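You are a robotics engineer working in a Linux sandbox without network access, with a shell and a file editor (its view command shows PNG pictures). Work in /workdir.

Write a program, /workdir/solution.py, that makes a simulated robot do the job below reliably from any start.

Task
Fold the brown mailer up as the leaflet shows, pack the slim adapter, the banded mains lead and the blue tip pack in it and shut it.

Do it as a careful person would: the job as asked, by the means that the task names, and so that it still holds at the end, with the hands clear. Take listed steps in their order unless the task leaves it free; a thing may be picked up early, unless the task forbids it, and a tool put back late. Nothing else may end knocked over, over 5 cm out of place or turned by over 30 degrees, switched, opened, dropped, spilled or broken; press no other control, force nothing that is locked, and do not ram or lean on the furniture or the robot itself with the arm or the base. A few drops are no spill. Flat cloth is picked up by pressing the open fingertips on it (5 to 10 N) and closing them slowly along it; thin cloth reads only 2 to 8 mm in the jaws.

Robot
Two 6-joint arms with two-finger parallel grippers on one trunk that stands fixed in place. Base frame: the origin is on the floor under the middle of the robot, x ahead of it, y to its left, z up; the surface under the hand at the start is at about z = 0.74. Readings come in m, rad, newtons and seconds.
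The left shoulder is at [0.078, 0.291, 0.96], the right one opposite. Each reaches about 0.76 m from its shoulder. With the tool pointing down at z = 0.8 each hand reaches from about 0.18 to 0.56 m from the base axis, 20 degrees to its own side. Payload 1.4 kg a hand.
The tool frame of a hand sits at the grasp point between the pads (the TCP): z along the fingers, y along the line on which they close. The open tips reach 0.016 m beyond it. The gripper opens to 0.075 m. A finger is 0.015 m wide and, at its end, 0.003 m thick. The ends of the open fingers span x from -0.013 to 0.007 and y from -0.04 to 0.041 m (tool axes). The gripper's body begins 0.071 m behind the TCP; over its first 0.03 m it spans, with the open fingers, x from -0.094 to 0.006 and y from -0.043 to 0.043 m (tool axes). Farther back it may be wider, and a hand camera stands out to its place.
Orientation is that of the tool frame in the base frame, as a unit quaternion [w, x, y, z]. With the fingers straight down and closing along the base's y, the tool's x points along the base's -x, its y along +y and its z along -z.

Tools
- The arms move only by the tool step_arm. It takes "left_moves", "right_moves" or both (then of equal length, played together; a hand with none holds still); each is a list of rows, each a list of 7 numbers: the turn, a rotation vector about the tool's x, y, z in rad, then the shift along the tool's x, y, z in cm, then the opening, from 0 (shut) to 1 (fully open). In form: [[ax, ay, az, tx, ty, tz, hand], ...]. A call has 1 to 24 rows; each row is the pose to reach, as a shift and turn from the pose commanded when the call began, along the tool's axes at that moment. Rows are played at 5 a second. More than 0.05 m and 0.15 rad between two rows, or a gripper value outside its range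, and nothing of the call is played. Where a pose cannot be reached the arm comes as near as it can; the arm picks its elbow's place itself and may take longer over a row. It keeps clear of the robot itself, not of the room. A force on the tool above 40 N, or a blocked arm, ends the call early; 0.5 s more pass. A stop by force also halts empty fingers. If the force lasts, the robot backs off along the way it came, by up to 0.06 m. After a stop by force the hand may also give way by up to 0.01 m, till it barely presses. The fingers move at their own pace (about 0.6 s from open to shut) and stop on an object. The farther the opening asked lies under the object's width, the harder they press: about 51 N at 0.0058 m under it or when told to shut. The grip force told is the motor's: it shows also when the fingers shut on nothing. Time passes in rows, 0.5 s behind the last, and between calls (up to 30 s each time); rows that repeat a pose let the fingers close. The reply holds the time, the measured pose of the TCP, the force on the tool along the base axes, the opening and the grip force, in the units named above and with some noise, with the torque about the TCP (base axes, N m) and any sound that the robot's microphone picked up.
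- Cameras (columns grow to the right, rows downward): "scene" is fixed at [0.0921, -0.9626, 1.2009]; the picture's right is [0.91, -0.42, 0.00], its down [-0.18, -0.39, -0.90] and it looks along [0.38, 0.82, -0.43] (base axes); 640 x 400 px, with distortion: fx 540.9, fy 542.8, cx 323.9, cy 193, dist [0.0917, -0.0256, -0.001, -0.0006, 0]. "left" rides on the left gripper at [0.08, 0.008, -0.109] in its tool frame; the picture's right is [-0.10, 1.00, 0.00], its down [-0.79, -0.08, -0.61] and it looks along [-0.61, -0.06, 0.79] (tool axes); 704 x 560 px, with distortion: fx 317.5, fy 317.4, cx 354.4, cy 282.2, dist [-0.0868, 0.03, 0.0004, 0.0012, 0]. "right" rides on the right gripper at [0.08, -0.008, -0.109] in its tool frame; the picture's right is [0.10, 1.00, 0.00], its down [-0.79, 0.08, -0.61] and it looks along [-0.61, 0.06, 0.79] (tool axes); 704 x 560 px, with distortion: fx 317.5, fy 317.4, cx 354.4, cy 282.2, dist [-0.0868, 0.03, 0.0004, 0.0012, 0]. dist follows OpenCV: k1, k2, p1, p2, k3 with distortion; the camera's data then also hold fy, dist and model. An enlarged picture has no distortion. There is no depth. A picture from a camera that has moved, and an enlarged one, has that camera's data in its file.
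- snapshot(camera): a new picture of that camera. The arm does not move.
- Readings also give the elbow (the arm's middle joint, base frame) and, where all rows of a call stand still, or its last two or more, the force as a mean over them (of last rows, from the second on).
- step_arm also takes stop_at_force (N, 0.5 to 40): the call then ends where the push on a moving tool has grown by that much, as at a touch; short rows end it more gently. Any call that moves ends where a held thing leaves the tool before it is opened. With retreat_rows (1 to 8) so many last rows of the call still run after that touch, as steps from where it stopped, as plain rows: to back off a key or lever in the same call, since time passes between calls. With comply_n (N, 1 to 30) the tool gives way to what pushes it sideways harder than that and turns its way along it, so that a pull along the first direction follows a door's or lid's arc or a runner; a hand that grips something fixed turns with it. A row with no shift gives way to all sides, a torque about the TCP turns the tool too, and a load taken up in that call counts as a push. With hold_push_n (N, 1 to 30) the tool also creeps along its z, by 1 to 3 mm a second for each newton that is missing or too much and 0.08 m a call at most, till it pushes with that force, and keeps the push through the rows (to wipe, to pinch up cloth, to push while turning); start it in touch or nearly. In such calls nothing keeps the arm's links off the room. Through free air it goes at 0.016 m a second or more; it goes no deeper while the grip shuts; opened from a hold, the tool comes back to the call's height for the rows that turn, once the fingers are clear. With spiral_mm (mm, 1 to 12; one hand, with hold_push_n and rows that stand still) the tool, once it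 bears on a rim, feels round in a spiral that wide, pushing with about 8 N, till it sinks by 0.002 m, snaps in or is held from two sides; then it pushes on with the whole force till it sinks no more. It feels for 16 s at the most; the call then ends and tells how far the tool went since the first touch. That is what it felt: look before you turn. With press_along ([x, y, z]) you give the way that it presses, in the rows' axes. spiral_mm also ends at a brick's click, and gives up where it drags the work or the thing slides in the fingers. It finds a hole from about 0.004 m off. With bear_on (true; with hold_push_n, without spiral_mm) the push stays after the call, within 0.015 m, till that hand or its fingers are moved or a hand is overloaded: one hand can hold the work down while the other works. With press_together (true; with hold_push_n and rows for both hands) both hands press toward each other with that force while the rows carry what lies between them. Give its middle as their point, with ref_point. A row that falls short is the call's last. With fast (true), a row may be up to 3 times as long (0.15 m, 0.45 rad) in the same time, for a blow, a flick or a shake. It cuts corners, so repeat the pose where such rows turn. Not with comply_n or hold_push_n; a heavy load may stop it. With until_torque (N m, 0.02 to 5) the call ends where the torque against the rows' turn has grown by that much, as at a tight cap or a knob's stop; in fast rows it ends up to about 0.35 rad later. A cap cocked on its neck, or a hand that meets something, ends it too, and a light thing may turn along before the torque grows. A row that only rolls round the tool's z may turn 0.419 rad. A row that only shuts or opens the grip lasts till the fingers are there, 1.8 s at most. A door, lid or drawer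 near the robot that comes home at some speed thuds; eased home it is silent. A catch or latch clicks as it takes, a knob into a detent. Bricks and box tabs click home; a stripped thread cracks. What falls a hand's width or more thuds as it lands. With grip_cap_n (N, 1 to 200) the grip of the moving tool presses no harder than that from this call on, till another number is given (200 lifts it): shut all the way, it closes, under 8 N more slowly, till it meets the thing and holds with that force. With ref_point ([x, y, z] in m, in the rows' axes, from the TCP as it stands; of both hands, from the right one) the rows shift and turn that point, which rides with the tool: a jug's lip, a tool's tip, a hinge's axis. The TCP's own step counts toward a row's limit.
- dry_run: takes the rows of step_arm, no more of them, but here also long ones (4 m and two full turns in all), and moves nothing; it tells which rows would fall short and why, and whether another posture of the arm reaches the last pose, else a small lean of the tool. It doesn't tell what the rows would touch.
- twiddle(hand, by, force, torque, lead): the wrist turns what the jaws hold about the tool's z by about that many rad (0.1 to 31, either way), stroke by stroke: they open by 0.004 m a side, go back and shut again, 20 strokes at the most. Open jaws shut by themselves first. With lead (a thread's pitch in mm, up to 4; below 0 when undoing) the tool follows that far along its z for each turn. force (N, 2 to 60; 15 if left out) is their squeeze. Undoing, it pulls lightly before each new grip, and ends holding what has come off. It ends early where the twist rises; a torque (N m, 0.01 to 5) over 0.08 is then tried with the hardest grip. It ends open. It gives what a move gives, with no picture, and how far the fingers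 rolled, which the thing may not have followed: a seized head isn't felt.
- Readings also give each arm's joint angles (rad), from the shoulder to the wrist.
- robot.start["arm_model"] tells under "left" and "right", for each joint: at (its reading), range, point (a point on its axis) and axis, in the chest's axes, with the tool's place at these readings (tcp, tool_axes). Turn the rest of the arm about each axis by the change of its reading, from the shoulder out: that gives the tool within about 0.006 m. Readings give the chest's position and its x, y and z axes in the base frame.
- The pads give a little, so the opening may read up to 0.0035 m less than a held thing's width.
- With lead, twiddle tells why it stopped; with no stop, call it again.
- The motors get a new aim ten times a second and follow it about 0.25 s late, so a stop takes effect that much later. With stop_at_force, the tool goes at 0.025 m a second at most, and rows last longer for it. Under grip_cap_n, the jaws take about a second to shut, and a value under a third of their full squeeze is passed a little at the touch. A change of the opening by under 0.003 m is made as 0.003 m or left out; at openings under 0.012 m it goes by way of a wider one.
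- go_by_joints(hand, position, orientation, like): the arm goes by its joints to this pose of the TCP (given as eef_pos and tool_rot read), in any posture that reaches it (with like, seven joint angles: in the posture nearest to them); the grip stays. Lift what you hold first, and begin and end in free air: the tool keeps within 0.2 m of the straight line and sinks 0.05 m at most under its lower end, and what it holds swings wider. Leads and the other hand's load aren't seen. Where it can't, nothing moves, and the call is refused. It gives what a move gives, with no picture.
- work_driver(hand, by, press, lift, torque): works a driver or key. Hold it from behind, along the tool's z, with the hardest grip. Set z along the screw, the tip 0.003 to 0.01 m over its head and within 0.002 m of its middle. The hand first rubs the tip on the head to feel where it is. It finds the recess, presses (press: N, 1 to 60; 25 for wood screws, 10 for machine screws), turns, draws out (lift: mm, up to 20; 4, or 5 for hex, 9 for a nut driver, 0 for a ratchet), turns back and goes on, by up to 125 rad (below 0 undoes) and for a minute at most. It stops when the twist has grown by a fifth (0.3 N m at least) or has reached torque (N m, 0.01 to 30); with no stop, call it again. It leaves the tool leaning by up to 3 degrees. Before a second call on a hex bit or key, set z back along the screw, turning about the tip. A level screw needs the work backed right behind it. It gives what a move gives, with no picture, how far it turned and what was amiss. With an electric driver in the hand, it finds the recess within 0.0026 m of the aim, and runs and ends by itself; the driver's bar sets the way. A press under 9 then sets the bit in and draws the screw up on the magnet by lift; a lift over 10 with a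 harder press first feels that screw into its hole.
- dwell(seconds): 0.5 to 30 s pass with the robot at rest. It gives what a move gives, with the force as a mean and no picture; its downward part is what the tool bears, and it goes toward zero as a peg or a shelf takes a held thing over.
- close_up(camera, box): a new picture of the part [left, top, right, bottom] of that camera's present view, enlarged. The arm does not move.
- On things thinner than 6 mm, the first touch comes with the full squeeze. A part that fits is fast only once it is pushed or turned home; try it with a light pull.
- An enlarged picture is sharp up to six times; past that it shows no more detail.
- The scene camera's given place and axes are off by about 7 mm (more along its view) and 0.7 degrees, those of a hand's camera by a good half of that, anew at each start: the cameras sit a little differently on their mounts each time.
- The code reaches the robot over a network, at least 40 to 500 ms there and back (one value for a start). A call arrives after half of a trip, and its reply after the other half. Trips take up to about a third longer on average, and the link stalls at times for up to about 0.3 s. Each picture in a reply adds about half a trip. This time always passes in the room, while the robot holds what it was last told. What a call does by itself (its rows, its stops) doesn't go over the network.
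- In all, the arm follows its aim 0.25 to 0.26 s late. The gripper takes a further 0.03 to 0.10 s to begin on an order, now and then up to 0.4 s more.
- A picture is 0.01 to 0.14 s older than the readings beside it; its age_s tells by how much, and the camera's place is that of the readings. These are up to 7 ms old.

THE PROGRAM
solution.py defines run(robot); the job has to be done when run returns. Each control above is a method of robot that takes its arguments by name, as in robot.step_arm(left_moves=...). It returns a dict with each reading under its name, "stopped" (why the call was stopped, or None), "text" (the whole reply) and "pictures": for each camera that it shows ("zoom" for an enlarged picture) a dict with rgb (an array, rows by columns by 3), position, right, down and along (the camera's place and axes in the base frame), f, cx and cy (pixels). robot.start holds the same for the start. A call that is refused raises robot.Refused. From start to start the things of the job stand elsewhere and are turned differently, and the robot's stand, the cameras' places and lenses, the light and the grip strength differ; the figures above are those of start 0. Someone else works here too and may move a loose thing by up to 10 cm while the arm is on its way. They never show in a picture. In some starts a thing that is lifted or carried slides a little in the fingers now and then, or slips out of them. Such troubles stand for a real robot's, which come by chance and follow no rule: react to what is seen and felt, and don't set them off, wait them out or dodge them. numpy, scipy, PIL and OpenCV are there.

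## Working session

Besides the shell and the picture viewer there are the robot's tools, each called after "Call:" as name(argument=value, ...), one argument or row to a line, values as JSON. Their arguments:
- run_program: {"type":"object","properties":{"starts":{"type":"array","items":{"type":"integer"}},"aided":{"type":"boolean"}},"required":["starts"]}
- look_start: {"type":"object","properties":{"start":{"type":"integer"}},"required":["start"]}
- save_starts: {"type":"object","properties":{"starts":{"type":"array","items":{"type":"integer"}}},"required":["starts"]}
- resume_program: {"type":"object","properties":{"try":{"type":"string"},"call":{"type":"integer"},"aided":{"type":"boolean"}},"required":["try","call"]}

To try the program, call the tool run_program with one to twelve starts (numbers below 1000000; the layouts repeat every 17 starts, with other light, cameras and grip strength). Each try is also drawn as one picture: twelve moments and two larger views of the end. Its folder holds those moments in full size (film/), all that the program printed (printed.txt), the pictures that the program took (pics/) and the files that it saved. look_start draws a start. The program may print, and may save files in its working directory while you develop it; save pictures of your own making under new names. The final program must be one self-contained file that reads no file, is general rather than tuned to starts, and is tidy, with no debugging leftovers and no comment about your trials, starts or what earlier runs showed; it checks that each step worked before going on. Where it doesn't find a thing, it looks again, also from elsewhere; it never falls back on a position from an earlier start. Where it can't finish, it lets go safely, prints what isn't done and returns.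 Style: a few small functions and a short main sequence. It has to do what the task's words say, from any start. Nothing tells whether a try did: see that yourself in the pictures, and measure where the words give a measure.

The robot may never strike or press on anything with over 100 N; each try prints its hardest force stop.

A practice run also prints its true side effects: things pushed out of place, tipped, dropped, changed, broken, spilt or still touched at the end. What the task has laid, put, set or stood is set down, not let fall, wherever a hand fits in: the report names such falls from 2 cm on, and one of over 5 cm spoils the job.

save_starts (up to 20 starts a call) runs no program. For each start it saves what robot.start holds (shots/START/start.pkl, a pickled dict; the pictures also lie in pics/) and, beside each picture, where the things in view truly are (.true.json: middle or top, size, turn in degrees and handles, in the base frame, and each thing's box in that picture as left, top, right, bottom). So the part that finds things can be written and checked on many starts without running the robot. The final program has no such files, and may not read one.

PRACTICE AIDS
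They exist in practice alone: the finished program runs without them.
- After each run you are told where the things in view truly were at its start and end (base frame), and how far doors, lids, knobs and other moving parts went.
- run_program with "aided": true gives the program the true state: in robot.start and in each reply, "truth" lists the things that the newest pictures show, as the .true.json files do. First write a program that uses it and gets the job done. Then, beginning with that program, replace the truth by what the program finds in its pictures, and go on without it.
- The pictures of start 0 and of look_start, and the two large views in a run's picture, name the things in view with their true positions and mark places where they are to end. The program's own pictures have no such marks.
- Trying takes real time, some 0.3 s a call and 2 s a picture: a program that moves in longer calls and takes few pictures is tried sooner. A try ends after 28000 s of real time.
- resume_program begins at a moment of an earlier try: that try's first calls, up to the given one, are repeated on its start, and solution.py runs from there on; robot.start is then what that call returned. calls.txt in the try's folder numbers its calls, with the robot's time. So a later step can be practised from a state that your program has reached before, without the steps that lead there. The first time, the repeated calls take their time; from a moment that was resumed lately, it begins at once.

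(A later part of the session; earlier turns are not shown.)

```bash
cd /workdir; cat src/f_setup.py src/g_pack.py src/e_track.py
```

```text
# ---------------------------------------------------------------- getting ready

STATIONS = [on_table(x, y, -90) for x, y in ((385, 0), (380, 20), (372, 40), (368, 60), (365, 80))]
HALF_ROOM = [(200, -150), (285, -90), (285, -50), (385, -50), (385, 90), (280, 120), (185, 150), (172, 250), (110, 335)]
ROOM = HALF_ROOM + mirrored(HALF_ROOM)       # what the blank and the hands need of the table
DRAG_SPOTS = (195, -35), (195, 35), (140, -40), (140, 40), (130, -95), (130, 95)
WIDE_VIEWS = ((150, -50, 220, aim(-90, 5, 0)), (380, -85, 220, aim(-90, 0, 0)), (340, 20, 220, aim(-90, 5, 20)),
              (240, 0, 200, aim(-20, 20, 5)))
CLOSE_VIEWS = ((150, 0, 160, aim(0, 50, 0)), (130, -60, 110, aim(0, 25, 15)), (200, -10, 100, aim(-90, 45, 20)),
               (160, 40, 120, aim(-90, -5, 30)), (150, 20, 110, aim(-90, 0, 10)))


def tour(cell, views, within):
    """Both hands' pictures from each of these views."""
    pictures = []
    for view in views:
        move(*(hand.to(hand.at(*view, within=within), grip=OPEN, push=0) for hand in cell.hands), pace=BRISK, hold=2)
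        pictures += [snapshot(hand) for hand in cell.hands]
        for hand in cell.hands:
            hand.anchor()
    return pictures


def study_blank(cell, views, within):
    """Find the flat blank and use it as a gauge for the arms and cameras; gives the pictures."""
    for shift in (0, 0, 0), (30, 0, 30), (-30, 20, 30):
        pictures = tour(cell, views, within @ frame(shift))
        sightings = sight_all(pictures, find_blank(pictures))
        if all(sum(s.picture.hand is hand for s in sightings) > 1 for hand in cell.hands):
            if calibrate(cell, cell.rounds + [sightings]) < 2:
                cell.rounds.append(sightings)
                return pictures
    raise Trouble('the flat blank was not found')


def find_things(cell, pictures, things):
    """Note where the things lie, looking again from elsewhere for any that the pictures don't show."""
    for thing in things:
        for shift in (0, 0, 0), (0, -30, 40), (0, 60, 20), None:
            place = find_thing(cell, pictures, thing)
            if place is not None:
                break
            if shift is None:
                raise Trouble(f'the {thing.name} was not found')
            pictures = tour(cell, WIDE_VIEWS[1:3], STATIONS[0] @ frame(shift))
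        cell.places[thing] = place


def under_blank(*poses):
    return np.any([cover(pose, panel.corners) for pose in poses for panel in PANELS.values()], 0)


def distance_to(cells):
    return ndimage.distance_transform_edt(~cells) * CELL


def survey(cell):
    """Find everything, map the free table and choose the place at which to work."""
    pictures = study_blank(cell, WIDE_VIEWS, STATIONS[0])
    find_things(cell, pictures, (LEAD, ADAPTER, PACK))
    loose = [cover(place, footprint(thing, 22)) for thing, place in cell.places.items()]
    free = bare_table(pictures) | (distance_to(under_blank(cell.mailer.pose)) <= 12) | np.any(loose, 0)
    cell.taken = ndimage.binary_opening(~free, iterations=1)
    behind = cell.taken & (MAP_X[:, None] > 380)
    cell.station = min(STATIONS, key=lambda station: (behind & cover(station, ROOM)).sum() + station[1, 3] / 20)


def way_of_blank(cell):
    return [between(cell.mailer.pose, cell.station, share) for share in np.linspace(0, 1, 7)]


def on_blank(hand, spot, blank, z=1):
    """The pose of a finger on a spot of the blank; the tool stays square to the robot."""
    return frame(hand.at(*spot, z, np.eye(3), within=blank)[:3, 3],
                 hand.at(0, 0, 0, aim(0, 10, 0), within=hand.cell.station)[:3, :3])


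def drag_spot(hand, way):
    """The spot of the blank that the hand reaches best all along the way."""
    return max(DRAG_SPOTS, key=lambda spot: min(hand.slack(on_blank(hand, spot, blank)) for blank in way))


def drag_blank(cell):
    """Slide the flat blank to the working place with a fingertip of each hand."""
    way, hands = way_of_blank(cell), cell.hands
    paths = {h: [on_blank(h, drag_spot(h, way), blank) for blank in way] for h in hands}

    def left_to_go(hand):
        return (paths[hand][-1] - hand.pose())[:3, 3] * (1, 1, 0)

    def pull(hand):
        ahead = (-hand.side, 1, 1) * (left_to_go(hand) @ way[0][:3, :3])
        return 5 * ahead / max(norm(ahead), 10) - 8 * Z

    move(*(h.to(*(frame(z * Z) @ paths[h][0] for z in (110, 16)), grip=0) for h in hands), pace=BRISK, hold=0)
    move(*(h.to(paths[h][0]) for h in hands), pace=6, hold=0)
    move(*(h.to(push=-8 * Z) for h in hands), least=3, hold=0)
    move(*(h.to(push=pull(h)) for h in hands), least=2, hold=0)
    move(*(h.to(*paths[h][1:]) for h in hands), pace=10)
    for _ in range(3):
        if max(norm(left_to_go(h)) for h in hands) > 3:
            move(*(h.to(frame(np.clip(left_to_go(h), -15, 15)) @ h.goal()) for h in hands), pace=6)
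    move(*(h.to(paths[h][-1], push=0, relax=True) for h in hands), least=3, hold=0)
    move(*(h.to(frame(120 * Z) @ h.goal()) for h in hands), hold=0)


def square_blank(cell):
    """Bring the blank to the working place, with the loose things out of the way."""
    for _ in range(4):
        for thing in THINGS:
            see_to(cell, thing, park, well_placed)
        if not agree(cell.mailer.pose, cell.station, 10, 2.5):
            drag_blank(cell)
        study_blank(cell, CLOSE_VIEWS, cell.station)
        if agree(cell.mailer.pose, cell.station, 12, 3):
            return
    raise Trouble('the blank would not slide into place')


# ---------------------------------------------------------------- carrying things

Grasp = namedtuple('Grasp', 'hand thing way_round along lean tilt')
CARRY_HEIGHT = 105


def packing_grasp(hand, thing, way_round=0):
    """The grasp that fits in the mailer: across the thing's near end, leaning toward the lid."""
    return Grasp(hand, thing, way_round, -25 * (thing.size[0] > OPEN), 15, 0)


def awkwardness(grasp):
    change = np.subtract(grasp[3:], packing_grasp(*grasp[:2])[3:])
    return np.abs(change) @ (.3, 1, 3) + grasp.way_round % 180 / 5


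def span(grasp):
    return grasp.thing.size[0 if grasp.way_round % 180 else 1]


def holding(grasp, place, height=0):
    """The pose that holds a thing this high over a place whose x runs along the thing."""
    hand, thing, way_round, along, lean, tilt = grasp
    return hand.at(0, along, thing.size[2] / 2 - 3 + abs(tilt) / 4 + height, turn(Y, tilt) @ aim(-90, 0, lean),
                   within=place @ frame(rotation=turn(Z, way_round - 90)))


def lid_gap(pose, mailer):
    """How far a hand stays beside or in front of the lid of a mailer that stands here."""
    x, y, _ = carry(inv(mailer) @ pose, BULK).T
    return max(np.abs(x).min() - 160, 50 - y.max())


def ease(grasp, place, mailer=None):
    """The room that a grasp leaves to the arm's limits and, if there is one, to the standing mailer."""
    poses = [holding(grasp, place, height) for height in (0, CARRY_HEIGHT)]
    return min(*map(grasp.hand.slack, poses), 1 if mailer is None else lid_gap(poses[0], mailer) / 150)


def hand_for(cell, place):
    return cell.left if place[1, 3] > cell.station[1, 3] else cell.right


def choose_grasp(cell, thing):
    """The plainest grasp that reaches the thing with some room to spare."""
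    place, long, mailer = cell.places[thing], thing.size[0] > OPEN, cell.mailer
    kinds = product(range(0, 360, 180 if long else 90), (-25, 0, 25) if long else (0,), range(-15, 46, 10),
                    (0, 8, -8, 15, -15))
    grasps = [Grasp(hand_for(cell, place), thing, *kind) for kind in kinds]
    eases = {grasp: ease(grasp, place, mailer.pose if mailer.stands() else None) for grasp in grasps}
    enough = .04 if mailer.stands() else .15
    best = max(eases, key=lambda grasp: 75 * min(eases[grasp] / enough, 1) + eases[grasp] - awkwardness(grasp))
    if eases[best] < .02:
        raise Trouble(f'the {thing.name} is out of reach')
    return best


def holds(grasp):
    return abs(grasp.hand.width - span(grasp)) < 5


def note(cell, thing, place):
    """Remember where a thing was seen, or forget its place if it was not."""
    cell.places.pop(thing, None)
    if place is not None:
        cell.places[thing] = place


def close_in(grasp):
    """Come down on a thing, watching it on the way, and grip it. False if it is not where it was thought to be."""
    hand, thing, cell = grasp.hand, grasp.thing, grasp.hand.cell
    for height, pace, slip in (CARRY_HEIGHT, BRISK, 25), (45, 20, 10), (12, 10, 8):
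        place = cell.places[thing]
        hand.go(holding(grasp, place, height), grip=min(OPEN, span(grasp) + 28), push=0, pace=pace, hold=2)
        seen = fit_thing([snapshot(hand)], thing, place)
        if seen is None or not agree(seen, place, slip, slip):
            hand.go(holding(grasp, place, CARRY_HEIGHT), pace=BRISK)
            note(cell, thing, find_thing(cell, [snapshot(hand)], thing))
            return False
        if height > thing.size[2]:
            cell.places[thing] = seen
    hand.go(frame((hand.goal() - hand.pose())[2, 3] * Z) @ holding(grasp, place), pace=5)
    hand.go(grip=0, squeeze=30, hold=6)
    if not holds(grasp):
        hand.go(grip=OPEN, hold=3)
        hand.go(holding(grasp, place, CARRY_HEIGHT))
    return holds(grasp)


def locate(cell, thing):
    """Where the thing lies; it is looked for if that is not known."""
    if thing not in cell.places:
        rest(*cell.hands)
        find_things(cell, tour(cell, WIDE_VIEWS[:2], STATIONS[0]), [thing])
        rest(*cell.hands)
    return cell.places[thing]


def gate(hand):
    """The way for a hand that passes to or from the standing mailer: beside it, in front of its lid."""
    return [hand.at(290, -45, CARRY_HEIGHT + 20, aim(-90, 0, 20))] if hand.cell.mailer.stands() else []


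def pick(grasp):
    """Lift a thing; whether that worked."""
    hand, thing, cell = grasp.hand, grasp.thing, grasp.hand.cell
    hand.go(*gate(hand), pace=BRISK, hold=0)
    if not close_in(grasp):
        return False
    cell.load = grasp, cell.places.pop(thing)
    hand.go(frame(30 * Z) @ hand.goal(), hold=0)
    return True


def set_down(grasp, place, *way):
    """Carry the held thing along a way, lower it to its place, let go and see where it lies."""
    hand, thing, cell = grasp.hand, grasp.thing, grasp.hand.cell
    hand.go(*way, holding(grasp, place, 60), pace=BRISK)
    if not holds(grasp):
        raise Trouble(f'the {thing.name} slipped')
    hand.go(holding(grasp, place, 15), holding(grasp, place, -1), pace=10)
    cell.load = None
    hand.go(grip=span(grasp) + 6, hold=3)
    hand.go(holding(grasp, place, 30), frame(-10 * X) @ holding(grasp, place, CARRY_HEIGHT))
    note(cell, thing, fit_thing([snapshot(hand)], thing, place))


def put_back(grasp, place):
    """Draw a hand that was carrying straight up; if it still has the thing, set it down where it came from."""
    hand = grasp.hand
    hand.go(frame(max(0, CARRY_HEIGHT + 20 - hand.where()[2]) * Z) @ hand.goal(), *gate(hand))
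    if holds(grasp):
        set_down(grasp, place, holding(grasp, place, CARRY_HEIGHT))
        hand.go(*gate(hand), pace=BRISK, hold=0)


def needed_room(cell):
    return cover(cell.station, ROOM) | (distance_to(under_blank(*way_of_blank(cell))) <= 10)


def packing_ease(hand, thing, place):
    return max(ease(packing_grasp(hand, thing, way_round), place, hand.cell.station) for way_round in (0, 180))


def parking_place(cell, grasp):
    """The spot beside the working room that is freest and that the hand reaches best, both now and later."""
    hand, thing = grasp[:2]
    others = [cover(place, footprint(other, 0)) for other, place in cell.places.items() if other is not thing]
    room = np.minimum(distance_to(np.any([cell.taken, *others], 0)) / 300, distance_to(needed_room(cell)) / 60)
    points = [(x * thing.size[0], y * thing.size[1], 0) for x, y in product((-.5, -.25, 0, .25, .5), (-.5, .5))]
    best, choice, lifted = .05, None, holding(grasp, cell.places[thing], CARRY_HEIGHT)
    for x, y, yaw in product(range(230, 600, 16), range(150, 560, 16), range(0, 360, 30)):
        place = on_table(x, y * hand.side, yaw)
        cells = (carry(place, points)[:, :2] - (MAP_X[0], MAP_Y[0])) / CELL
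        if (merit := ndimage.map_coordinates(room, cells.T, order=0).min()) > best:
            midway = between(lifted, holding(grasp, place, CARRY_HEIGHT), .5)
            if (merit := min(merit, ease(grasp, place), hand.slack(midway), packing_ease(hand, thing, place))) > best:
                best, choice = merit, place
    if choice is None:
        raise Trouble(f'there is no room for the {thing.name}')
    return choice


def park(cell, thing):
    """Set a thing down out of the way, where it is easy to take again."""
    grasp = choose_grasp(cell, thing)
    place = parking_place(cell, grasp)
    if pick(grasp):
        set_down(grasp, place, frame(40 * Z) @ grasp.hand.goal())
    grasp.hand.go(grasp.hand.at(230, -50, 170, aim(-90, 5, 10), within=cell.station), grip=OPEN, pace=BRISK, hold=0)


def well_placed(cell, thing):
    """Whether a thing is out of the way of the folding and can be packed from where it lies."""
    place = locate(cell, thing)
    in_the_way = (cover(place, footprint(thing, -6)) & needed_room(cell)).any()
    return not in_the_way and packing_ease(hand_for(cell, place), thing, place) > .05


def pack(cell, thing):
    """Lay a thing in its place in the mailer, keeping in front of the standing lid."""
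    grasp = choose_grasp(cell, thing)
    hand = grasp.hand
    berth = cell.mailer.pose @ frame((*thing.berth, CARD), turn(Z, 90 - grasp.way_round))
    rest(hand.other, shift=-90 * hand.side * Y)
    if awkwardness(grasp):
        park(cell, thing)
    elif pick(grasp):
        set_down(grasp, berth, frame(80 * Z) @ hand.goal(), *gate(hand),
                 frame(-15 * X) @ holding(grasp, berth, CARRY_HEIGHT))
        hand.go(hand.at(200, -50, 125, aim(-90, 0, 20)), pace=BRISK, hold=0)
        look(cell)


def packed(cell, thing):
    return cell.mailer.holds(locate(cell, thing))


# ---------------------------------------------------------------- following the mailer

SLABS = [np.array([(x, y, z) for x, y in panel.corners for z in (0, CARD)]) for panel in PANELS.values()]
SLAB_POINTS, SLAB_PANEL = np.vstack(SLABS), np.repeat(np.arange(len(SLABS)), [len(slab) for slab in SLABS])
SLAB_ENDS = np.cumsum([len(slab) for slab in SLABS])[:-1]


def folded(points, panels, angles):
    """Where points of the flat blank, on the panels with these numbers, lie in the mailer's frame."""
    poses = panel_poses(angles)
    poses = np.array([poses[name] for name in PANELS])[panels]
    return np.einsum('nij,nj->ni', poses[:, :3, :3], points) + poses[:, :3, 3]


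def card_evidence(picture):
    """1 on card, -1 beside it, and 0 on what is dark enough to be a hand."""
    brown = picture.brownness()
    return (picture.clear * (brown - (1 - brown) * (against_table(picture)[0] > .5))).astype(np.float32)


def edge_evidence(picture):
    """Near 1 along the card's cut edges."""
    shade = np.log(picture.grey)
    slope = np.hypot(cv2.Sobel(shade, -1, 1, 0), cv2.Sobel(shade, -1, 0, 1))
    return cv2.GaussianBlur(np.minimum(slope / .5, 1) * picture.clear, (0, 0), 1.5)


class View:
    """A picture, ready to be compared with shapes that the mailer may have."""

    def __init__(self, picture):
        self.picture, self.camera = picture, picture.camera()
        self.card, self.edges = card_evidence(picture), edge_evidence(picture)

    def within(self, image, corners):
        return sum_within(image, np.split(self.picture.project(corners, self.camera), SLAB_ENDS))

    def along(self, points):
        return sample(self.edges, self.picture.project(points, self.camera)[None]).sum()


def fit_mailer(pictures, pose, angles, loose):
    """The pose and the loose creases' angles that fit the pictures best; None if they don't show the mailer.

    `angles` are those from before; `loose` gives those that are now expected.
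    """
    views, names = [View(picture) for picture in pictures], list(loose)
    rims = np.isin(RIM_PANEL, [list(PANELS).index(name) for name in loose])
    points, panels = np.r_[SLAB_POINTS, RIM_POINTS[rims]], np.r_[SLAB_PANEL, RIM_PANEL[rims]]
    expected = np.array(list(loose.values()), float)

    def state(x):
        return pose @ frame((*x[:2], 0), turn(Z, x[2])), {**angles, **dict(zip(loose, x[3:]))}

    def shape(x):
        place, folds = state(x)
        return np.split(carry(place, folded(points, panels, folds)), [len(SLAB_POINTS)])

    def likeness(x):
        corners, edges = shape(x)
        return (sum(view.within(view.card, corners) + 20 * view.along(edges) for view in views)
                - 3 * np.abs(x[3:] - expected).sum())

    def shifted(x):
        return np.r_[climb(lambda shift: likeness(np.r_[shift, x[3:]]), x[:3], np.array([16, 16, 8]), 2), x[3:]]

    def refolded(x):
        for i in [*range(3, len(x))] * 2:
            trials = x[i], angles[names[i - 3]], *range(0, 125, 5)
            x = max((np.r_[x[:i], angle, x[i + 1:]] for angle in trials), key=likeness)
        return x

    x = np.r_[0, 0, 0, expected]
    x = max(refolded(shifted(x)), shifted(refolded(x)), key=likeness)
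    x = climb(likeness, x, np.r_[4, 4, 2, np.full(len(loose), 4)], 3)
    card = sum(view.within(view.card, shape(x)[0]) for view in views)
    seen = sum(view.within(abs(view.card), shape(x)[0]) for view in views)
    return state(x) if card > .7 * seen > 5000 else None


def look(cell, expected=(), hands=()):
    """Rest the hands and see where the mailer stands, and how far the creases are folded that should now be so."""
    mailer, hands = cell.mailer, hands or cell.hands
    expected = dict(expected, front=dict(expected).get('front', mailer.angles['front']))
    for shift in (0, 0, 0), (0, 0, 45), (30, 0, 20):
        rest(*hands, shift=shift)
        found = fit_mailer([snapshot(hand) for hand in hands], mailer.pose, mailer.angles, expected)
        for hand in hands:
            hand.anchor()
        if found:
            mailer.pose, mailer.angles = found
            return
    raise Trouble('the mailer was lost from sight')
```

```bash
cd /workdir; cat dev/mk.py; ls runs/146_start68 runs/146_start68/film; ls runs/146_start68/pics | wc -l; grep -n "40 N" runs/146_start68/calls.txt | head; head -c 600 runs/146_start68/calls.txt; cat src/c_card.py
```

```text
"""usage: mk.py HARNESS [first last [run ...]]  -> solution.py ; 'final' for the plain program"""
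import sys,glob,pickle
src='\n\n\n'.join(open(f).read().strip('\n') for f in sorted(glob.glob('/workdir/src/[a-z]_*.py')))+'\n'; a=sys.argv[1:]
if a[0]!='final':
    first,last=(int(a[1]),int(a[2])) if len(a)>1 else (0,99); sts={}
    for r in a[3:]:
        st=pickle.load(open(f'/workdir/runs/{r}/states.pkl','rb'))[first]; print(r,'resume at call',st['call'])
        sts[next(float(l.split()[1]) for l in open(f'/workdir/runs/{r}/calls.txt') if l.split()[:1]==[str(st['call'])])]=st
    src+=open('/workdir/dev/harness.py').read()+f'FIRST,LAST={first},{last}\nSTATES=pickle.loads({pickle.dumps(sts)!r})\n'+open('/workdir/dev/h_truth.py').read()+('' if a[0]=='truth' else open(f'/workdir/dev/h_{a[0]}.py').read())
compile(src,'s','exec'); open('/workdir/solution.py','w').write(src)
runs/146_start68:
calls.txt
film
film.png
pics
printed.txt
solution.py

runs/146_start68/film:
00_0s.png
01_37s.png
02_75s.png
03_118s.png
04_166s.png
05_237s.png
06_369s.png
07_509s.png
08_663s.png
09_775s.png
10_912s.png
11_1048s.png
226
1 1.6 s step_arm
2 1.7 s snapshot
3 2.0 s snapshot
4 2.9 s go_by_joints
5 3.8 s go_by_joints
6 6.6 s step_arm
7 6.7 s snapshot
8 7.0 s snapshot
9 8.9 s step_arm
10 9.1 s snapshot
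11 9.3 s snapshot
12 12.5 s step_arm
13 12.7 s snapshot
14 12.9 s snapshot
15 18.4 s step_arm
16 21.5 s step_arm
17 21.6 s snapshot
18 23.6 s step_arm
19 23.8 s snapshot
20 25.8 s step_arm
21 25.9 s snapshot
22 27.5 s step_arm
23 30.8 s step_arm
24 31.9 s step_arm
25 34.5 s step_arm
26 36.8 s step_arm
27 38.4 s step_arm
28 40.4 s step_arm
29 40.6 s snapshot
30 42.8 s step_arm
31 44.3 s step_arm
32 48.8 s step_arm
33 4
# ---------------------------------------------------------------- the mailer

CARD, WALL = 3., 69.      # the card's thickness and the folded mailer's height
Panel = namedtuple('Panel', 'parent hinge axis corners')
EAR = [(100, 67.5), (156, 67.5), (160, 71), (160, 114), (135, 127.5), (100, 130)]
HALF_TUCK = [(88, 256), (88, 297), (85, 309), (78, 316), (67, 318.5)]


def mirrored(corners):
    return [(-x, y) for x, y in corners[::-1]]


def blank_panels():
    """The blank's panels: each with its parent, its crease and its corners as it lies flat.

    Floor and back wall both hinge on the table, since a half-folded mailer can rock back onto its lid.
    """
    panels = {'floor': Panel(None, (0, 64), (-1, 0), [(-103.2, -64), (103.2, -64), (103.2, 64), (-103.2, 64)]),
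              'front': Panel('floor', (0, -64), (-1, 0), [(-100, -132), (100, -132), (100, -64), (-100, -64)]),
              'back': Panel(None, (0, 64), (1, 0), [(-100, 64), (100, 64), (100, 132), (-100, 132)]),
              'lid': Panel('back', (0, 132), (1, 0), [(-92, 132), (92, 132), (92, 256), (-92, 256)]),
              'tuck': Panel('lid', (0, 256), (1, 0), HALF_TUCK + mirrored(HALF_TUCK))}
    sides = {'front ear': ('front', 100, [(x, -y) for x, y in EAR[::-1]]),
             'back ear': ('back', 100, EAR),
             'outer wall': ('floor', 103.2, [(103.2, -65.5), (171.3, -65.5), (171.3, 65.5), (103.2, 65.5)]),
             'wall top': ('outer wall', 171.3, [(171.3, -61.5), (178.2, -61.3), (178.2, 61.3), (171.3, 61.5)]),
             'inner wall': ('wall top', 178.2, [(178.2, -61.3), (244.3, -58.5), (244.3, 58.5), (178.2, 61.3)]),
             'wing': ('lid', 92, [(92, 136), (105, 138), (117, 145), (130, 157), (142, 173), (151.5, 188),
                                  (151.5, 229), (92, 250)])}
    for side, sign in ('right', 1), ('left', -1):
        for name, (parent, x, corners) in sides.items():
            panels[f'{side} {name}'] = Panel(parent if parent in panels else f'{side} {parent}', (sign * x, 0),
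                                             (0, -sign), corners if sign > 0 else mirrored(corners))
    return panels


PANELS = blank_panels()


def panel_poses(angles):
    """Each panel's pose in the mailer's frame, with the creases at these angles."""
    poses = {None: np.eye(4)}
    for name, panel in PANELS.items():
        hinge = frame((*panel.hinge, CARD / 2))
        fold = frame(rotation=turn((*panel.axis, 0), angles.get(name, 0)))
        poses[name] = poses[panel.parent] @ hinge @ fold @ inv(hinge)
    return poses


class Mailer:
    """Where the mailer stands and how far each crease is folded."""

    def __init__(self):
        self.pose = on_table(385, 0, -90)
        self.angles = dict.fromkeys(PANELS, 0.)

    def stands(self):
        return self.angles['back'] > 45

    def holds(self, place):
        x, y, _ = carry(inv(self.pose), place[:3, 3])
        return self.stands() and abs(x) < 95 and abs(y) < 64
```

```bash
cd /workdir; ls dev; cat dev/harness*.py 2>/dev/null | head -150; cat dev/sweep.py
```

```text
a.txt
arm1.py
arm2.py
b.txt
base0.py
base1.py
cal0.pkl
cal0.py
cal1.py
cal2.py
cal_0.py
cam.py
e_track_v117.py
ed.py
exp.py
fake.py
final_v136.py
final_v139.py
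final_v146.py
fit0.py
fr.py
geo.py
h_exp.py
h_lidfail.py
h_ped.py
h_res.py
h_slip.py
h_stop.py
h_truth.py
harness.py
i_lid_v102.py
i_lid_v110.py
i_lid_v111.py
i_lid_v127.py
kfit.py
kin0.py
lay.py
mean.npy
mk.py
mk.sh
mont.py
mv.py
off.py
pnp.py
show.py
showmean.py
src_v135
src_v139
src_v146
sw2.py
sweep.py
t1.py
t10.py
t11.py
t12.py
t13.py
t14.py
t15.py
t16.py
t17.py
t18.py
t19.py
t2.py
t20.py
t21.py
t22.py
t23.py
t24.py
t25.py
t26.py
t27.py
t28.py
t3.py
t30.py
t31.py
t32.py
t33.py
t34.py
t35.py
t36.py
t37.py
t38.py
t39.py
t4.py
t40.py
t41.py
t42.py
t43.py
t44.py
t45.py
t46.py
t47.py
t48.py
t49.py
t5.py
t50.py
t51.py
t52.py
t6.py
t60.py
t61.py
t7.py
t70.py
t8.py
t9.py
tops.py


# ================= dev harness (never part of the final program)
import pickle,time,traceback,sys
np.set_printoptions(precision=1,suppress=True,linewidth=200)
class D: log=[]; tag=''; calls=0; truth={}; G=np.eye(4); states={}; moves=[]; t0=time.time()
_call=Cell.call
def call(self,control,**k):
    r=_call(self,control,**k); D.calls+=1
    for t in r.get('truth') or []: D.truth['brown mailer tuck flap' if 'tuck' in t['name'] else t['name']]=t
    D.fresh=r.get('truth')
    if r.get('stopped'): D.notes.append(f"STOP {D.calls} {r['stopped'][15:70]}")
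    if 'heard' in r.get('text',''): D.notes.append(str(D.calls)+r['text'][r['text'].index('heard')+6:][:40].split('\n')[0])
    if 'out of reach' in r.get('text',''): print('  SHORT',D.tag,D.calls,[l for l in r['text'].split('\n') if 'out of reach' in l][0][:190].replace('approached as far as the arm can',''))
    if control=='step_arm': D.moves.append((D.tag,D.calls,r['t'],{h.name:dict(where=h.where(),width=h.width,force=r[h.name+'_contact_force']) for h in self.hands if h.name+'_moves' in k},true_angles(),xyyaw(inv(self.mailer.pose)@D.G@true_pose()) if 'brown mailer' in D.truth else 0,D.truth.get('brown mailer',{}).get('tilt')))
    return r
Cell.call=call
_snapshot=snapshot
def snapshot(hand):
    p=_snapshot(hand); c=hand.cell
    D.log.append(dict(tag=D.tag,call=D.calls,hand=hand.name,shot=dict(p.shot,rgb=cv2.imencode('.png',p.shot['rgb'],[cv2.IMWRITE_PNG_COMPRESSION,1])[1]),q=p.joints,width=p.width,truth=D.fresh,errors=hand.errors.copy(),gains=hand.gains,mount=hand.given_mount,pose=c.mailer.pose.copy(),angles=dict(c.mailer.angles),G=D.G,places={t.name:v for t,v in c.places.items()}))
    return p
_move=move
def move(*legs,**k):
    _move(*legs,**k); m=D.moves[-1][3]
    for l in legs:
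        h=l.hand
        if h.name in m: m[h.name].update(miss=(inv(h.cell.mailer.pose)@h.pose()-inv(h.cell.mailer.pose)@h.goal())[:3,3]*(-h.side,1,1),dq=h.joints()-h.order.goal,travel=h.order.travel,push=h.order.push,how=k,rot=np.degrees(inv(h.cell.mailer.pose)[:3,:3]@unspin(h.pose()[:3,:3]@h.goal()[:3,:3].T))*(1,-h.side,-h.side))
def xyyaw(T): return np.r_[T[:2,3],heading(T)]
def true_pose():
    m=D.truth['brown mailer']; yaw=m['yaw']; a,b=(D.truth.get(f'brown mailer {s} outer wall') for s in('left','right'))
    if a and b:
        d=np.subtract(b['pivot'],a['pivot']); y=np.degrees(np.arctan2(d[1],d[0])); yaw=np.clip(y,yaw-.5,yaw+.5)
    return on_table(*(1000*np.array(m['centre'][:2])),yaw)
NAMES={n:'brown mailer '+{'front':'front wall','back':'back wall','tuck':'tuck flap'}.get(n,n.replace('wing','lid wing')) for n in list(PANELS)[1:]}
def true_angles(): return {n:D.truth[v]['now'] for n,v in NAMES.items() if v in D.truth}
def short(n): return 'floor' if n=='floor' else ''.join(w[0] for w in n.split())+('g' if 'wing' in n else '')
def fmt(A,ref): return ' '.join(f'{short(n)}{v:.0f}' for n,v in A.items() if abs(v-ref.get(n,0))>2.5)
def save_state(c,i):
    D.states[i]=dict(call=D.calls,hands={h.name:{k:(tuple(v) if k=='order' else v) for k,v in vars(h).items() if k!='cell'} for h in c.hands},pose=c.mailer.pose,angles=dict(c.mailer.angles),places={t.name:v for t,v in c.places.items()},taken=None if c.taken is None else np.packbits(c.taken),station=c.station,G=D.G,truth=dict(D.truth))
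def load_state(robot,S):
    c=_Cell.__new__(_Cell); c.load=None; c.robot,c.reply,c.mailer=robot,robot.start,Mailer(); c.rounds=[]; c.attempt=0; c.clicks=0
    for n,v in S['hands'].items():
        h=Hand.__new__(Hand); h.gains=np.ones(3,np.float32); vars(h).update(v,cell=c); h.order=Order(*h.order); setattr(c,n,h)
    c.hands=c.left,c.right; c.mailer.pose,c.mailer.angles=S['pose'],{'floor':0,**S['angles']}; c.places={t:S['places'][t.name] for t in THINGS if t.name in S['places']}
    c.taken=None if S['taken'] is None else np.unpackbits(S['taken'])[:len(MAP_X)*len(MAP_Y)].reshape(len(MAP_X),-1)>0
    c.station=S['station']; D.G=S['G']; D.calls=S['call']; D.truth=S['truth']; return c
def dump(): pickle.dump(D.log,open('log.pkl','wb')); pickle.dump(D.states,open('states.pkl','wb')); pickle.dump(D.moves,open('moves.pkl','wb'))
"""offline: play the choreography on a perfect robot, check joints / gaps / leaflet"""
import sys,glob,numpy as np
import geo, base1
src=''.join(open(f'/workdir/src/{f}.py').read() for f in ['a_base','b_arm','c_card','h_fold','i_lid'])
exec(src); feel_card=lambda *a:0; white_balance=lambda a:1; FLEX=0*FLEX; BACKLASH=0*BACKLASH
def Q(R): q=Rotation.from_matrix(R).as_quat(); return [q[3],*q[:3]]
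class Cell:
    def __init__(s,x0,y0,yaw=-90):
        s.mailer=Mailer(); s.attempt=0; s.load=None; s.station=s.mailer.pose=on_table(x0,y0,yaw); s.reply={'pictures':{n:dict(rgb=0,right=X,down=Y,along=Z,position=X) for n in ('left','right')}}; s.rec=[]; s.told=[]; s.tag=''; s.calls=0; s.rows=0
        for n,sg in(('left',1),('right',-1)): s.put(n,frame((300,150*sg,1000),DOWN))
        s.hands=s.left,s.right=Hand(s,'left'),Hand(s,'right')
    def put(s,n,T): T=T@inv(TIP); s.reply.update({n+'_eef_pos':T[:3,3]/1000,n+'_tool_rot':Q(T[:3,:3]),n+'_gripper_width':.003})
    def call(s,name,**k): s.calls+=1; s.rows+=max(len(v) for v in k.values() if isinstance(v,list)); return dict(stopped=None,text='')
_move,_st=move,stations
def stations(legs,pace,least):
    rows=_st(legs,pace,least); c=legs[0].hand.cell
    for r in rows:
        d={h.name:(h.goal(),h.opening) for h in(c.left,c.right)}; d.update({l.hand.name:(p,l.grip) for l,p in zip(legs,r)}); c.rec.append((c.tag,d))
    return rows
_or=orders
def orders(legs,rows):
    t=_or(legs,rows); c=legs[0].hand.cell
    c.told+=[(c.tag,l.hand.name,o.told,l.grip,l.hand.order.push) for r in t for l,o in zip(legs,r)]
    return t
def move(*legs,**k):
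    _move(*legs,**k)
    for l in legs: l.hand.cell.put(l.hand.name,l.hand.goal())
def look(c,e=(),hands=()): rest(*(hands or c.hands)); c.mailer.angles.update(e)
def play(c):
    L,R=c.left,c.right
    def S(f,*a,r=True):
        c.tag=f.__name__+':'+''.join(h.name[0] for h in a if isinstance(h,Hand)); f(*a)
        if r: c.tag+='>rest'; rest(L,R)
    S(rest,L,R)
    for h in(R,L): S(prise_flap,h); S(prise_back_ear,h)
    S(prise_front,R); c.mailer.angles['front']=12; S(raise_front,R); c.mailer.angles['front']=42; S(raise_front,R)
    for h in(R,L): S(fold_front_ear,h)
    S(right_front,R)
    for h in(R,L): S(fold_back_ear,h)
    c.mailer.angles['front']=87; S(fold_side,R); c.mailer.angles['back']=50; S(raise_back,L); c.mailer.angles['right outer wall']=90; S(fold_side,L); S(seat_walls,L,R); c.mailer.angles.update(tuck=53,lid=2)
    S(bend_wings,L,R); S(crease_wings,L,R); c.mailer.angles['tuck']=0; S(bend_tuck,R); c.mailer.angles['tuck']=59; S(lower_lid,R); c.mailer.angles.update(lid=54,tuck=56); c.attempt=1; S(lower_lid,R); S(press_lid,R)
def M(T): T=T@inv(TIP); T=T.copy(); T[:3,3]/=1000; return T
def leaf(x,y): return [np.array([[x+dx,y+dy,.74+dz] for dx,dz in((0,0),(.14,.265),(.18,0)) for dy in(0,-.4)])]
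if __name__=='__main__':
  for x0,y0 in eval(sys.argv[1]):
    c=Cell(x0,y0)
    try: play(c)
    except Trouble as e: print('TROUBLE',c.tag,e)
    print('==',x0,y0,'calls',c.calls,'rows',c.rows); out={}
    for tag,d in c.rec:
        A={h:geo.arm_parts(h,M(T),g/75) for h,(T,g) in d.items()}; o=out.setdefault(tag,dict(m=(9,''),arm=1,plate=1,leaf=1))
        for h in d:
            q=base1.ik(h,M(d[h][0])); q=LOW if q is None else q; mm=np.minimum(q-LOW,HIGH-q); o['m']=min(o['m'],(base1.margin(h,M(d[h][0])),h[0]+str(mm.argmin()+1))); o['plate']=min(o['plate'],geo.gap(A[h][:-1],geo.PLATE)[0])
        o['arm']=min(o['arm'],geo.gap(A['left'],A['right'])[0]); lf=geo.gap(A['right'],leaf(.453,-.149))
        if lf[0]<o['leaf']: o['leaf'],o['lp']=lf[0],' '+geo.NAMES[lf[1]]+str((1000*M(d['right'][0])[:3,3]).round())
    for tag,h,T,g,_ in c.told:
        d=geo.gap(geo.arm_parts(h,M(T),g/75)[:-1],geo.PLATE); o=out[tag]; o['told']=min(o.get('told',(1,)),(d[0],h[0],geo.NAMES[d[1]])); o['ped']=min(o.get('ped',(99,)),(round(pedestal_gap(T)),h[0],*(carry(inv(c.station),T[:3,3])).round().astype(int).tolist()))
    for t,o in out.items():
        s=(f" m{o['m'][0]:.2f}{o['m'][1]}" if o['m'][0]<.2 else '')+''.join(f" {k}{o[k]*1000:.0f}" for k,l in(('arm',.035),('plate',.04),('leaf',.025)) if o[k]<l)
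        if o['told'][0]<.035: s+=f" told{o['told'][0]*1000:.0f}{o['told'][1:]}"
        if o['ped'][0]<16: s+=f" PED{o['ped']}"
        if o['leaf']<.025: s+=o['lp']
        if s: print('  ',t,s)
```

```bash
cd /workdir; cat dev/h_truth.py; python3 dev/mk.py truth
```

```text
class Stop(BaseException): pass
D.step=0; D.depth=0
def unit(f,tag):
    def g(*a,**k):
        if D.depth: return f(*a,**k)
        i=D.step; D.step+=1
        if i<FIRST: return
        save_state(D.cell,i)
        if i>=LAST: raise Stop
        D.tag=f'{i}.{tag(*a)}'; D.depth=1
        try: return f(*a,**k)
        finally: D.depth=0
    return g
def gauge(c):
    if D.truth: D.G=c.mailer.pose@inv(true_pose())
    print('station',I(xyyaw(c.station)[:2]),'at',I(xyyaw(c.mailer.pose)),'gauge',I(xyyaw(c.mailer.pose)-xyyaw(true_pose())) if D.truth else '',[len(r) for r in c.rounds])
I=lambda a:','.join(str(int(round(v))) for v in np.atleast_1d(a))
_sq=square_blank
def square_blank(c): _sq(c); gauge(c)
survey=unit(survey,lambda c:'survey'); square_blank=unit(square_blank,lambda c:'square')
ensure=unit(ensure,lambda f,hands,*a:f.__name__+':'+''.join(h.name[0] for h in hands)); see_to=unit(see_to,lambda c,t,f,d:f.__name__+':'+t.name.split()[-1])
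_rest=rest
def rest(*h,**k):
    if D.depth or FIRST<=2: _rest(*h,**k)
_look=look
def look(c,expected=(),hands=()):
    before,old=dict(c.mailer.angles),c.mailer.pose; n=len(D.log); _look(c,expected,hands); A=c.mailer.angles; d=xyyaw(inv(old)@c.mailer.pose); s=''
    if D.truth:
        T,B=D.G@true_pose(),true_angles(); e=xyyaw(inv(T)@c.mailer.pose)
        for x in D.log[n:]: x['true']=(T,{**A,**B})
        s=(f' ERR {I(e)}' if max(abs(e[0]),abs(e[1]-1.5),3*abs(e[2]))>3.5 else '')+''.join(f' !{short(k)}{v:.0f}' for k,v in B.items() if abs(v-A[k])>(20 if 'top' in k else 4.5 if k in expected or k=='front' else 7))
    D.notes.append(f"{D.tag.split('.')[0]}"+(f'#{c.attempt}' if c.attempt else '')+' '+' '.join(f'{short(k)}{v:.0f}' for k,v in A.items() if abs(v-before[k])>3 or k in list(expected)[:1])+(f' moved {I(d)}' if max(abs(d[0]),abs(d[1]),3*abs(d[2]))>6 else '')+s+('' if len(D.log)-n<=2 else ' RELOOK'))
D.notes=[]
import builtins
def print(*a):
    if D.notes: builtins.print(' | '.join(D.notes)); D.notes.clear()
    builtins.print(*a)
_set_down=set_down
def set_down(g,place,*way):
    _set_down(g,place,*way); seen=g.hand.cell.places.get(g.thing); ok=seen is not None and agree(seen,place,14,12); t=D.truth.get(g.thing.name); c=g.hand.cell; off=''
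    if t: off=I(xyyaw(inv(place)@c.mailer.pose@inv(true_pose())@on_table(*(1000*np.array(t['centre'][:2])),t['yaw'])))+f" tilt{t['tilt']}"
    D.notes.append(f"set {g.thing.name.split()[-1]} {D.calls} {I(g[2:])} {'ok' if ok else 'NO'} off {off}"); return ok
_close_in=close_in
def close_in(g):
    was=g.hand.cell.places[g.thing]; ok=_close_in(g); now=g.hand.cell.places.get(g.thing)
    if not ok: D.notes.append(f"close_in failed {g.thing.name.split()[-1]} {D.calls} {I(xyyaw(was))}>{'' if now is None else I(xyyaw(now))}")
    return ok
_drag=drag_blank
def drag_blank(c): D.notes.append('drag '+I(xyyaw(inv(c.mailer.pose)@c.station))); _drag(c)
_cal=calibrate
def calibrate(c,r):
    m=_cal(c,r); D.notes.append(f'cal {m:.1f}'); return m
_Cell=Cell
def Cell(robot): D.cell=load_state(robot,STATES[min(STATES,key=lambda t:abs(t-robot.start['t']))]) if STATES else _Cell(robot); return D.cell
_run=run
def run(robot):
    try: _run(robot); save_state(D.cell,D.step)
    except Stop: pass
    except Exception: print('FAIL',D.tag,D.calls,[f"{f.name}:{f.lineno}" for f in traceback.extract_tb(sys.exc_info()[2])][2:],repr(sys.exc_info()[1]))
    dump(); print('t',round(D.cell.reply['t']),'calls',D.calls,'real',round(time.time()-D.t0))
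```

Call:
run_program(
  starts=[68],
  aided=true,
)

```text
start 68: the program ran to its end; ended at 876 s after 535 calls; force stops 0; side effects: none; picture: runs/147_start68/film.png
truly, at the start (base frame, m): brown mailer middle [0.366, -0.027, 0.741], turned -78.0 degrees; slim adapter middle [0.411, 0.278, 0.753], turned -7.0 degrees; brown mailer inside top [0.37, -0.026, 0.743], turned -78.0 degrees; banded mains lead middle [0.544, 0.354, 0.749], turned -165.0 degrees; blue tip pack middle [0.369, -0.336, 0.749], turned -59.0 degrees; brown mailer right front ear middle [0.299, -0.173, 0.741], turned to -0.0 degrees (shut 90.0, open 0.0); brown mailer right outer wall middle [0.395, -0.161, 0.741], turned to 0.0 degrees (shut 90.0, open 0.0); brown mailer front wall middle [0.27, -0.047, 0.741], turned to 0.0 degrees (shut 90.0, open 0.0); brown mailer right wall top middle [0.403, -0.197, 0.741], turned to 0.0 degrees (shut 90.0, open 0.0); brown mailer left inner wall middle [0.321, 0.18, 0.741], turned to 0.0 degrees (shut 90.0, open 0.0); brown mailer right inner wall middle [0.411, -0.233, 0.741], turned to 0.0 degrees (shut 90.0, open 0.0); brown mailer left wall top middle [0.328, 0.144, 0.741], turned to 0.0 degrees (shut 90.0, open 0.0); brown mailer left outer wall middle [0.336, 0.108, 0.741], turned to 0.0 degrees (shut 90.0, open 0.0); brown mailer right back ear middle [0.488, -0.132, 0.741], turned to 0.0 degrees (shut 90.0, open 0.0); brown mailer left back ear middle [0.433, 0.12, 0.741], turned to 0.0 degrees (shut 90.0, open 0.0); brown mailer back wall middle [0.462, -0.006, 0.741], turned to -0.0 degrees (shut 90.0, open 0.0)
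truly, at the end (base frame, m): brown mailer right wall top middle [0.386, -0.063, 0.81], turned to 87.3 degrees (shut 90.0, open 0.0); brown mailer left wall top middle [0.371, 0.137, 0.809], turned to 91.0 degrees (shut 90.0, open 0.0); brown mailer right front ear middle [0.35, -0.065, 0.775], turned to 89.6 degrees (shut 90.0, open 0.0); brown mailer right lid wing middle [0.386, -0.053, 0.782], turned to 92.9 degrees (shut 90.0, open 0.0); brown mailer right outer wall middle [0.386, -0.066, 0.776], turned to 89.6 degrees (shut 90.0, open 0.0); brown mailer right inner wall middle [0.385, -0.059, 0.776], turned to 92.1 degrees (shut 90.0, open 0.0); brown mailer left front ear middle [0.335, 0.134, 0.775], turned to 89.6 degrees (shut 90.0, open 0.0); brown mailer left outer wall middle [0.37, 0.14, 0.776], turned to 89.6 degrees (shut 90.0, open 0.0); brown mailer left lid wing middle [0.372, 0.128, 0.782], turned to 92.2 degrees (shut 90.0, open 0.0); brown mailer left inner wall middle [0.371, 0.133, 0.776], turned to 88.4 degrees (shut 90.0, open 0.0); brown mailer lid middle [0.379, 0.037, 0.807], turned to 91.4 degrees (shut 90.0, open 0.0); brown mailer front wall middle [0.314, 0.032, 0.775], turned to 89.3 degrees (shut 90.0, open 0.0); brown mailer tuck flap middle [0.317, 0.033, 0.774], turned to 88.2 degrees (shut 90.0, open 0.0); brown mailer back wall middle [0.442, 0.042, 0.776], turned to 90.7 degrees (shut 90.0, open 0.0); tape measure middle [0.495, 0.525, 0.773], turned -20.0 degrees; leaflet middle [0.605, -0.433, 0.873], turned -86.0 degrees
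truly, parts that move: brown mailer right front ear turns from 90 (shut) to 0 (open) degrees: -0 at the start, -74 to 163.4 on the way, 89.6 at the end; brown mailer right outer wall turns from 90 (shut) to 0 (open) degrees: 0 at the start, -0.1 to 90.4 on the way, 89.6 at the end; brown mailer front wall turns from 90 (shut) to 0 (open) degrees: 0 at the start, 0 to 160.4 on the way, 89.3 at the end; brown mailer right wall top turns from 90 (shut) to 0 (open) degrees: 0 at the start, -1.2 to 97.8 on the way, 87.3 at the end; brown mailer left inner wall turns from 90 (shut) to 0 (open) degrees: 0 at the start, 0 to 108.8 on the way, 88.4 at the end; brown mailer right inner wall turns from 90 (shut) to 0 (open) degrees: 0 at the start, 0 to 110.3 on the way, 92.1 at the end; brown mailer left wall top turns from 90 (shut) to 0 (open) degrees: 0 at the start, -1 to 99.5 on the way, 91 at the end; brown mailer left outer wall turns from 90 (shut) to 0 (open) degrees: 0 at the start, -0.1 to 90.5 on the way, 89.6 at the end
cal 0.7 | set adapter 29 180,-25,15,0 ok off 1,3,180 tilt0 | set pack 45 180,0,15,0 ok off 6,-6,179 tilt0 | drag -49,23,-14 | cal 0.7 | drag -27,-3,4 | cal 0.6
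station 372,40 at 376,37,-91 gauge -6,-8,-2 [8, 10, 10]
2 riw14 | 3 rbe14 | 4 liw16 | 5 lbe16 | 6 f11 | 7 f42 | 7#1 f86 rfe-35 lfe-36 | 8 f82 rfe86 | 9 f76 lfe86 | 10 f86 | 11 rbe90 | 12 lbe90 | 13 b90 | 324 click, click | 13 f88 row90 rwt76 riw86 !riw98 | 14 b90 !riw99 | 368 click, click | 14 low89 lwt67 liw98 ERR 0,5,0 !riw98 | 15  !lwt92 !liw88 | close_in failed adapter 397 342,486,150>369,464,145 | set adapter 413 180,-25,15,0 ok off -7,1,180 tilt0 | 16#1  !lwt92 !liw88 | close_in failed lead 423 527,377,18>548,342,14 | set lead 439 0,-25,15,0 ok off 0,-2,178 tilt0 | 17#1  !lwt92 !liw88 | close_in failed pack 449 392,-487,88>359,-506,85 | set pack 466 180,0,15,0 ok off -1,2,-180 tilt0 | 18#1  !lwt92 !liw88 | 19 rwg60 lwg58 moved 3,0,3 !lwt91 !liw88 | 20  !lwt91 !liw88 | 21 t59 !t66 !lwt91 !liw88 | 22 l92 t103 !t89 !lwt91 !liw88 | 23 l92 !t88 !lwt91 !liw88
The mailer is folded, packed and shut.
t 875 calls 535 real 2178
```

```bash
cd /workdir; ls runs/146_start68/pics | grep right.png | tr '\n' ' '; grep -n snapshot runs/146_start68/calls.txt | awk '{print $2}' | tr '\n' ' '; cat dev/mont.py; cat runs/146_start68/printed.txt | head
```

```text
000_right.png 003_right.png 009_right.png 012_right.png 016_right.png 041_right.png 043_right.png 045_right.png 056_right.png 073_right.png 077_right.png 080_right.png 084_right.png 087_right.png 101_right.png 113_right.png 125_right.png 137_right.png 149_right.png 160_right.png 182_right.png 207_right.png 229_right.png 250_right.png 262_right.png 278_right.png 302_right.png 323_right.png 339_right.png 378_right.png 424_right.png 439_right.png 460_right.png 481_right.png 485_right.png 487_right.png 489_right.png 499_right.png 503_right.png 517_right.png 530_right.png 542_right.png 548_right.png 561_right.png 572_right.png 582_right.png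 594_right.png 606_right.png 615_right.png 627_right.png 639_right.png 648_right.png 661_right.png 672_right.png 1.7 2.0 6.7 7.0 9.1 9.3 12.7 12.9 21.6 23.8 25.9 40.6 48.9 51.1 53.3 67.8 91.7 92.0 94.4 94.6 98.6 98.8 101.8 102.1 104.2 104.5 126.6 126.8 144.5 144.8 163.6 163.8 181.9 182.2 200.2 200.5 220.2 220.4 249.5 249.7 283.4 283.6 313.6 313.9 343.8 344.1 362.9 363.1 385.1 385.3 415.8 416.0 445.2 445.5 472.2 529.4 529.6 540.8 601.1 601.4 619.9 620.1 626.3 628.5 630.7 647.1 650.5 650.7 656.9 659.0 661.2 678.5 682.1 682.4 690.3 692.4 694.6 713.4 716.9 717.1 745.9 746.1 770.1 770.4 795.1 795.3 801.4 801.7 825.7 826.0 849.8 850.0 866.7 867.0 890.8 891.1 915.6 915.8 931.9 932.2 955.8 956.1 980.1 980.4 996.1 996.4 1020.4 1020.7 1043.1 1043.3 import sys
from PIL import Image, ImageDraw
def mont(files,out,cols=3,w=None):
    ims=[Image.open(f).convert('RGB') for f in files]
    if w: ims=[m.resize((w,int(m.height*w/m.width)),Image.LANCZOS) for m in ims]
    cw=max(m.width for m in ims); rows=(len(ims)+cols-1)//cols
    hs=[max(m.height for m in ims[r*cols:(r+1)*cols]) for r in range(rows)]
    W=Image.new('RGB',(cw*min(cols,len(ims)),sum(hs)))
    for i,m in enumerate(ims):
        ImageDraw.Draw(m).text((3,3),files[i].split('/')[-1][:-4],fill=(255,255,0))
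        W.paste(m,((i%cols)*cw,sum(hs[:i//cols])))
    W.save(out)
if __name__=='__main__':
    mont(sys.argv[3:],'/workdir/pics/a.png',int(sys.argv[1]),int(sys.argv[2]) or None)
fold_back_ear: stopped in row 6 (right hand): the force on the tool passed its limit at 40 N (the readings are from after the stop); the commanded pose is now the measured one
lower_lid: a place is out of the right hand's reach
lower_lid: a place is out of the right hand's reach
lower_lid: a place is out of the right hand's reach
lower_lid: a place is out of the right hand's reach
lower_lid: the jaws do not hold the card
Stopped because the step "lower lid" would not work. The mailer is not shut.
```

```bash
cd /workdir; P=runs/146_start68/pics; python3 dev/mont.py 5 340 $(for n in 101 160 182 207 229 250 262 278 302 323 378 439 460 503 517 530 542 548 561 572; do echo $P/${n}_right.png; done)
```

```text
(no output)
```

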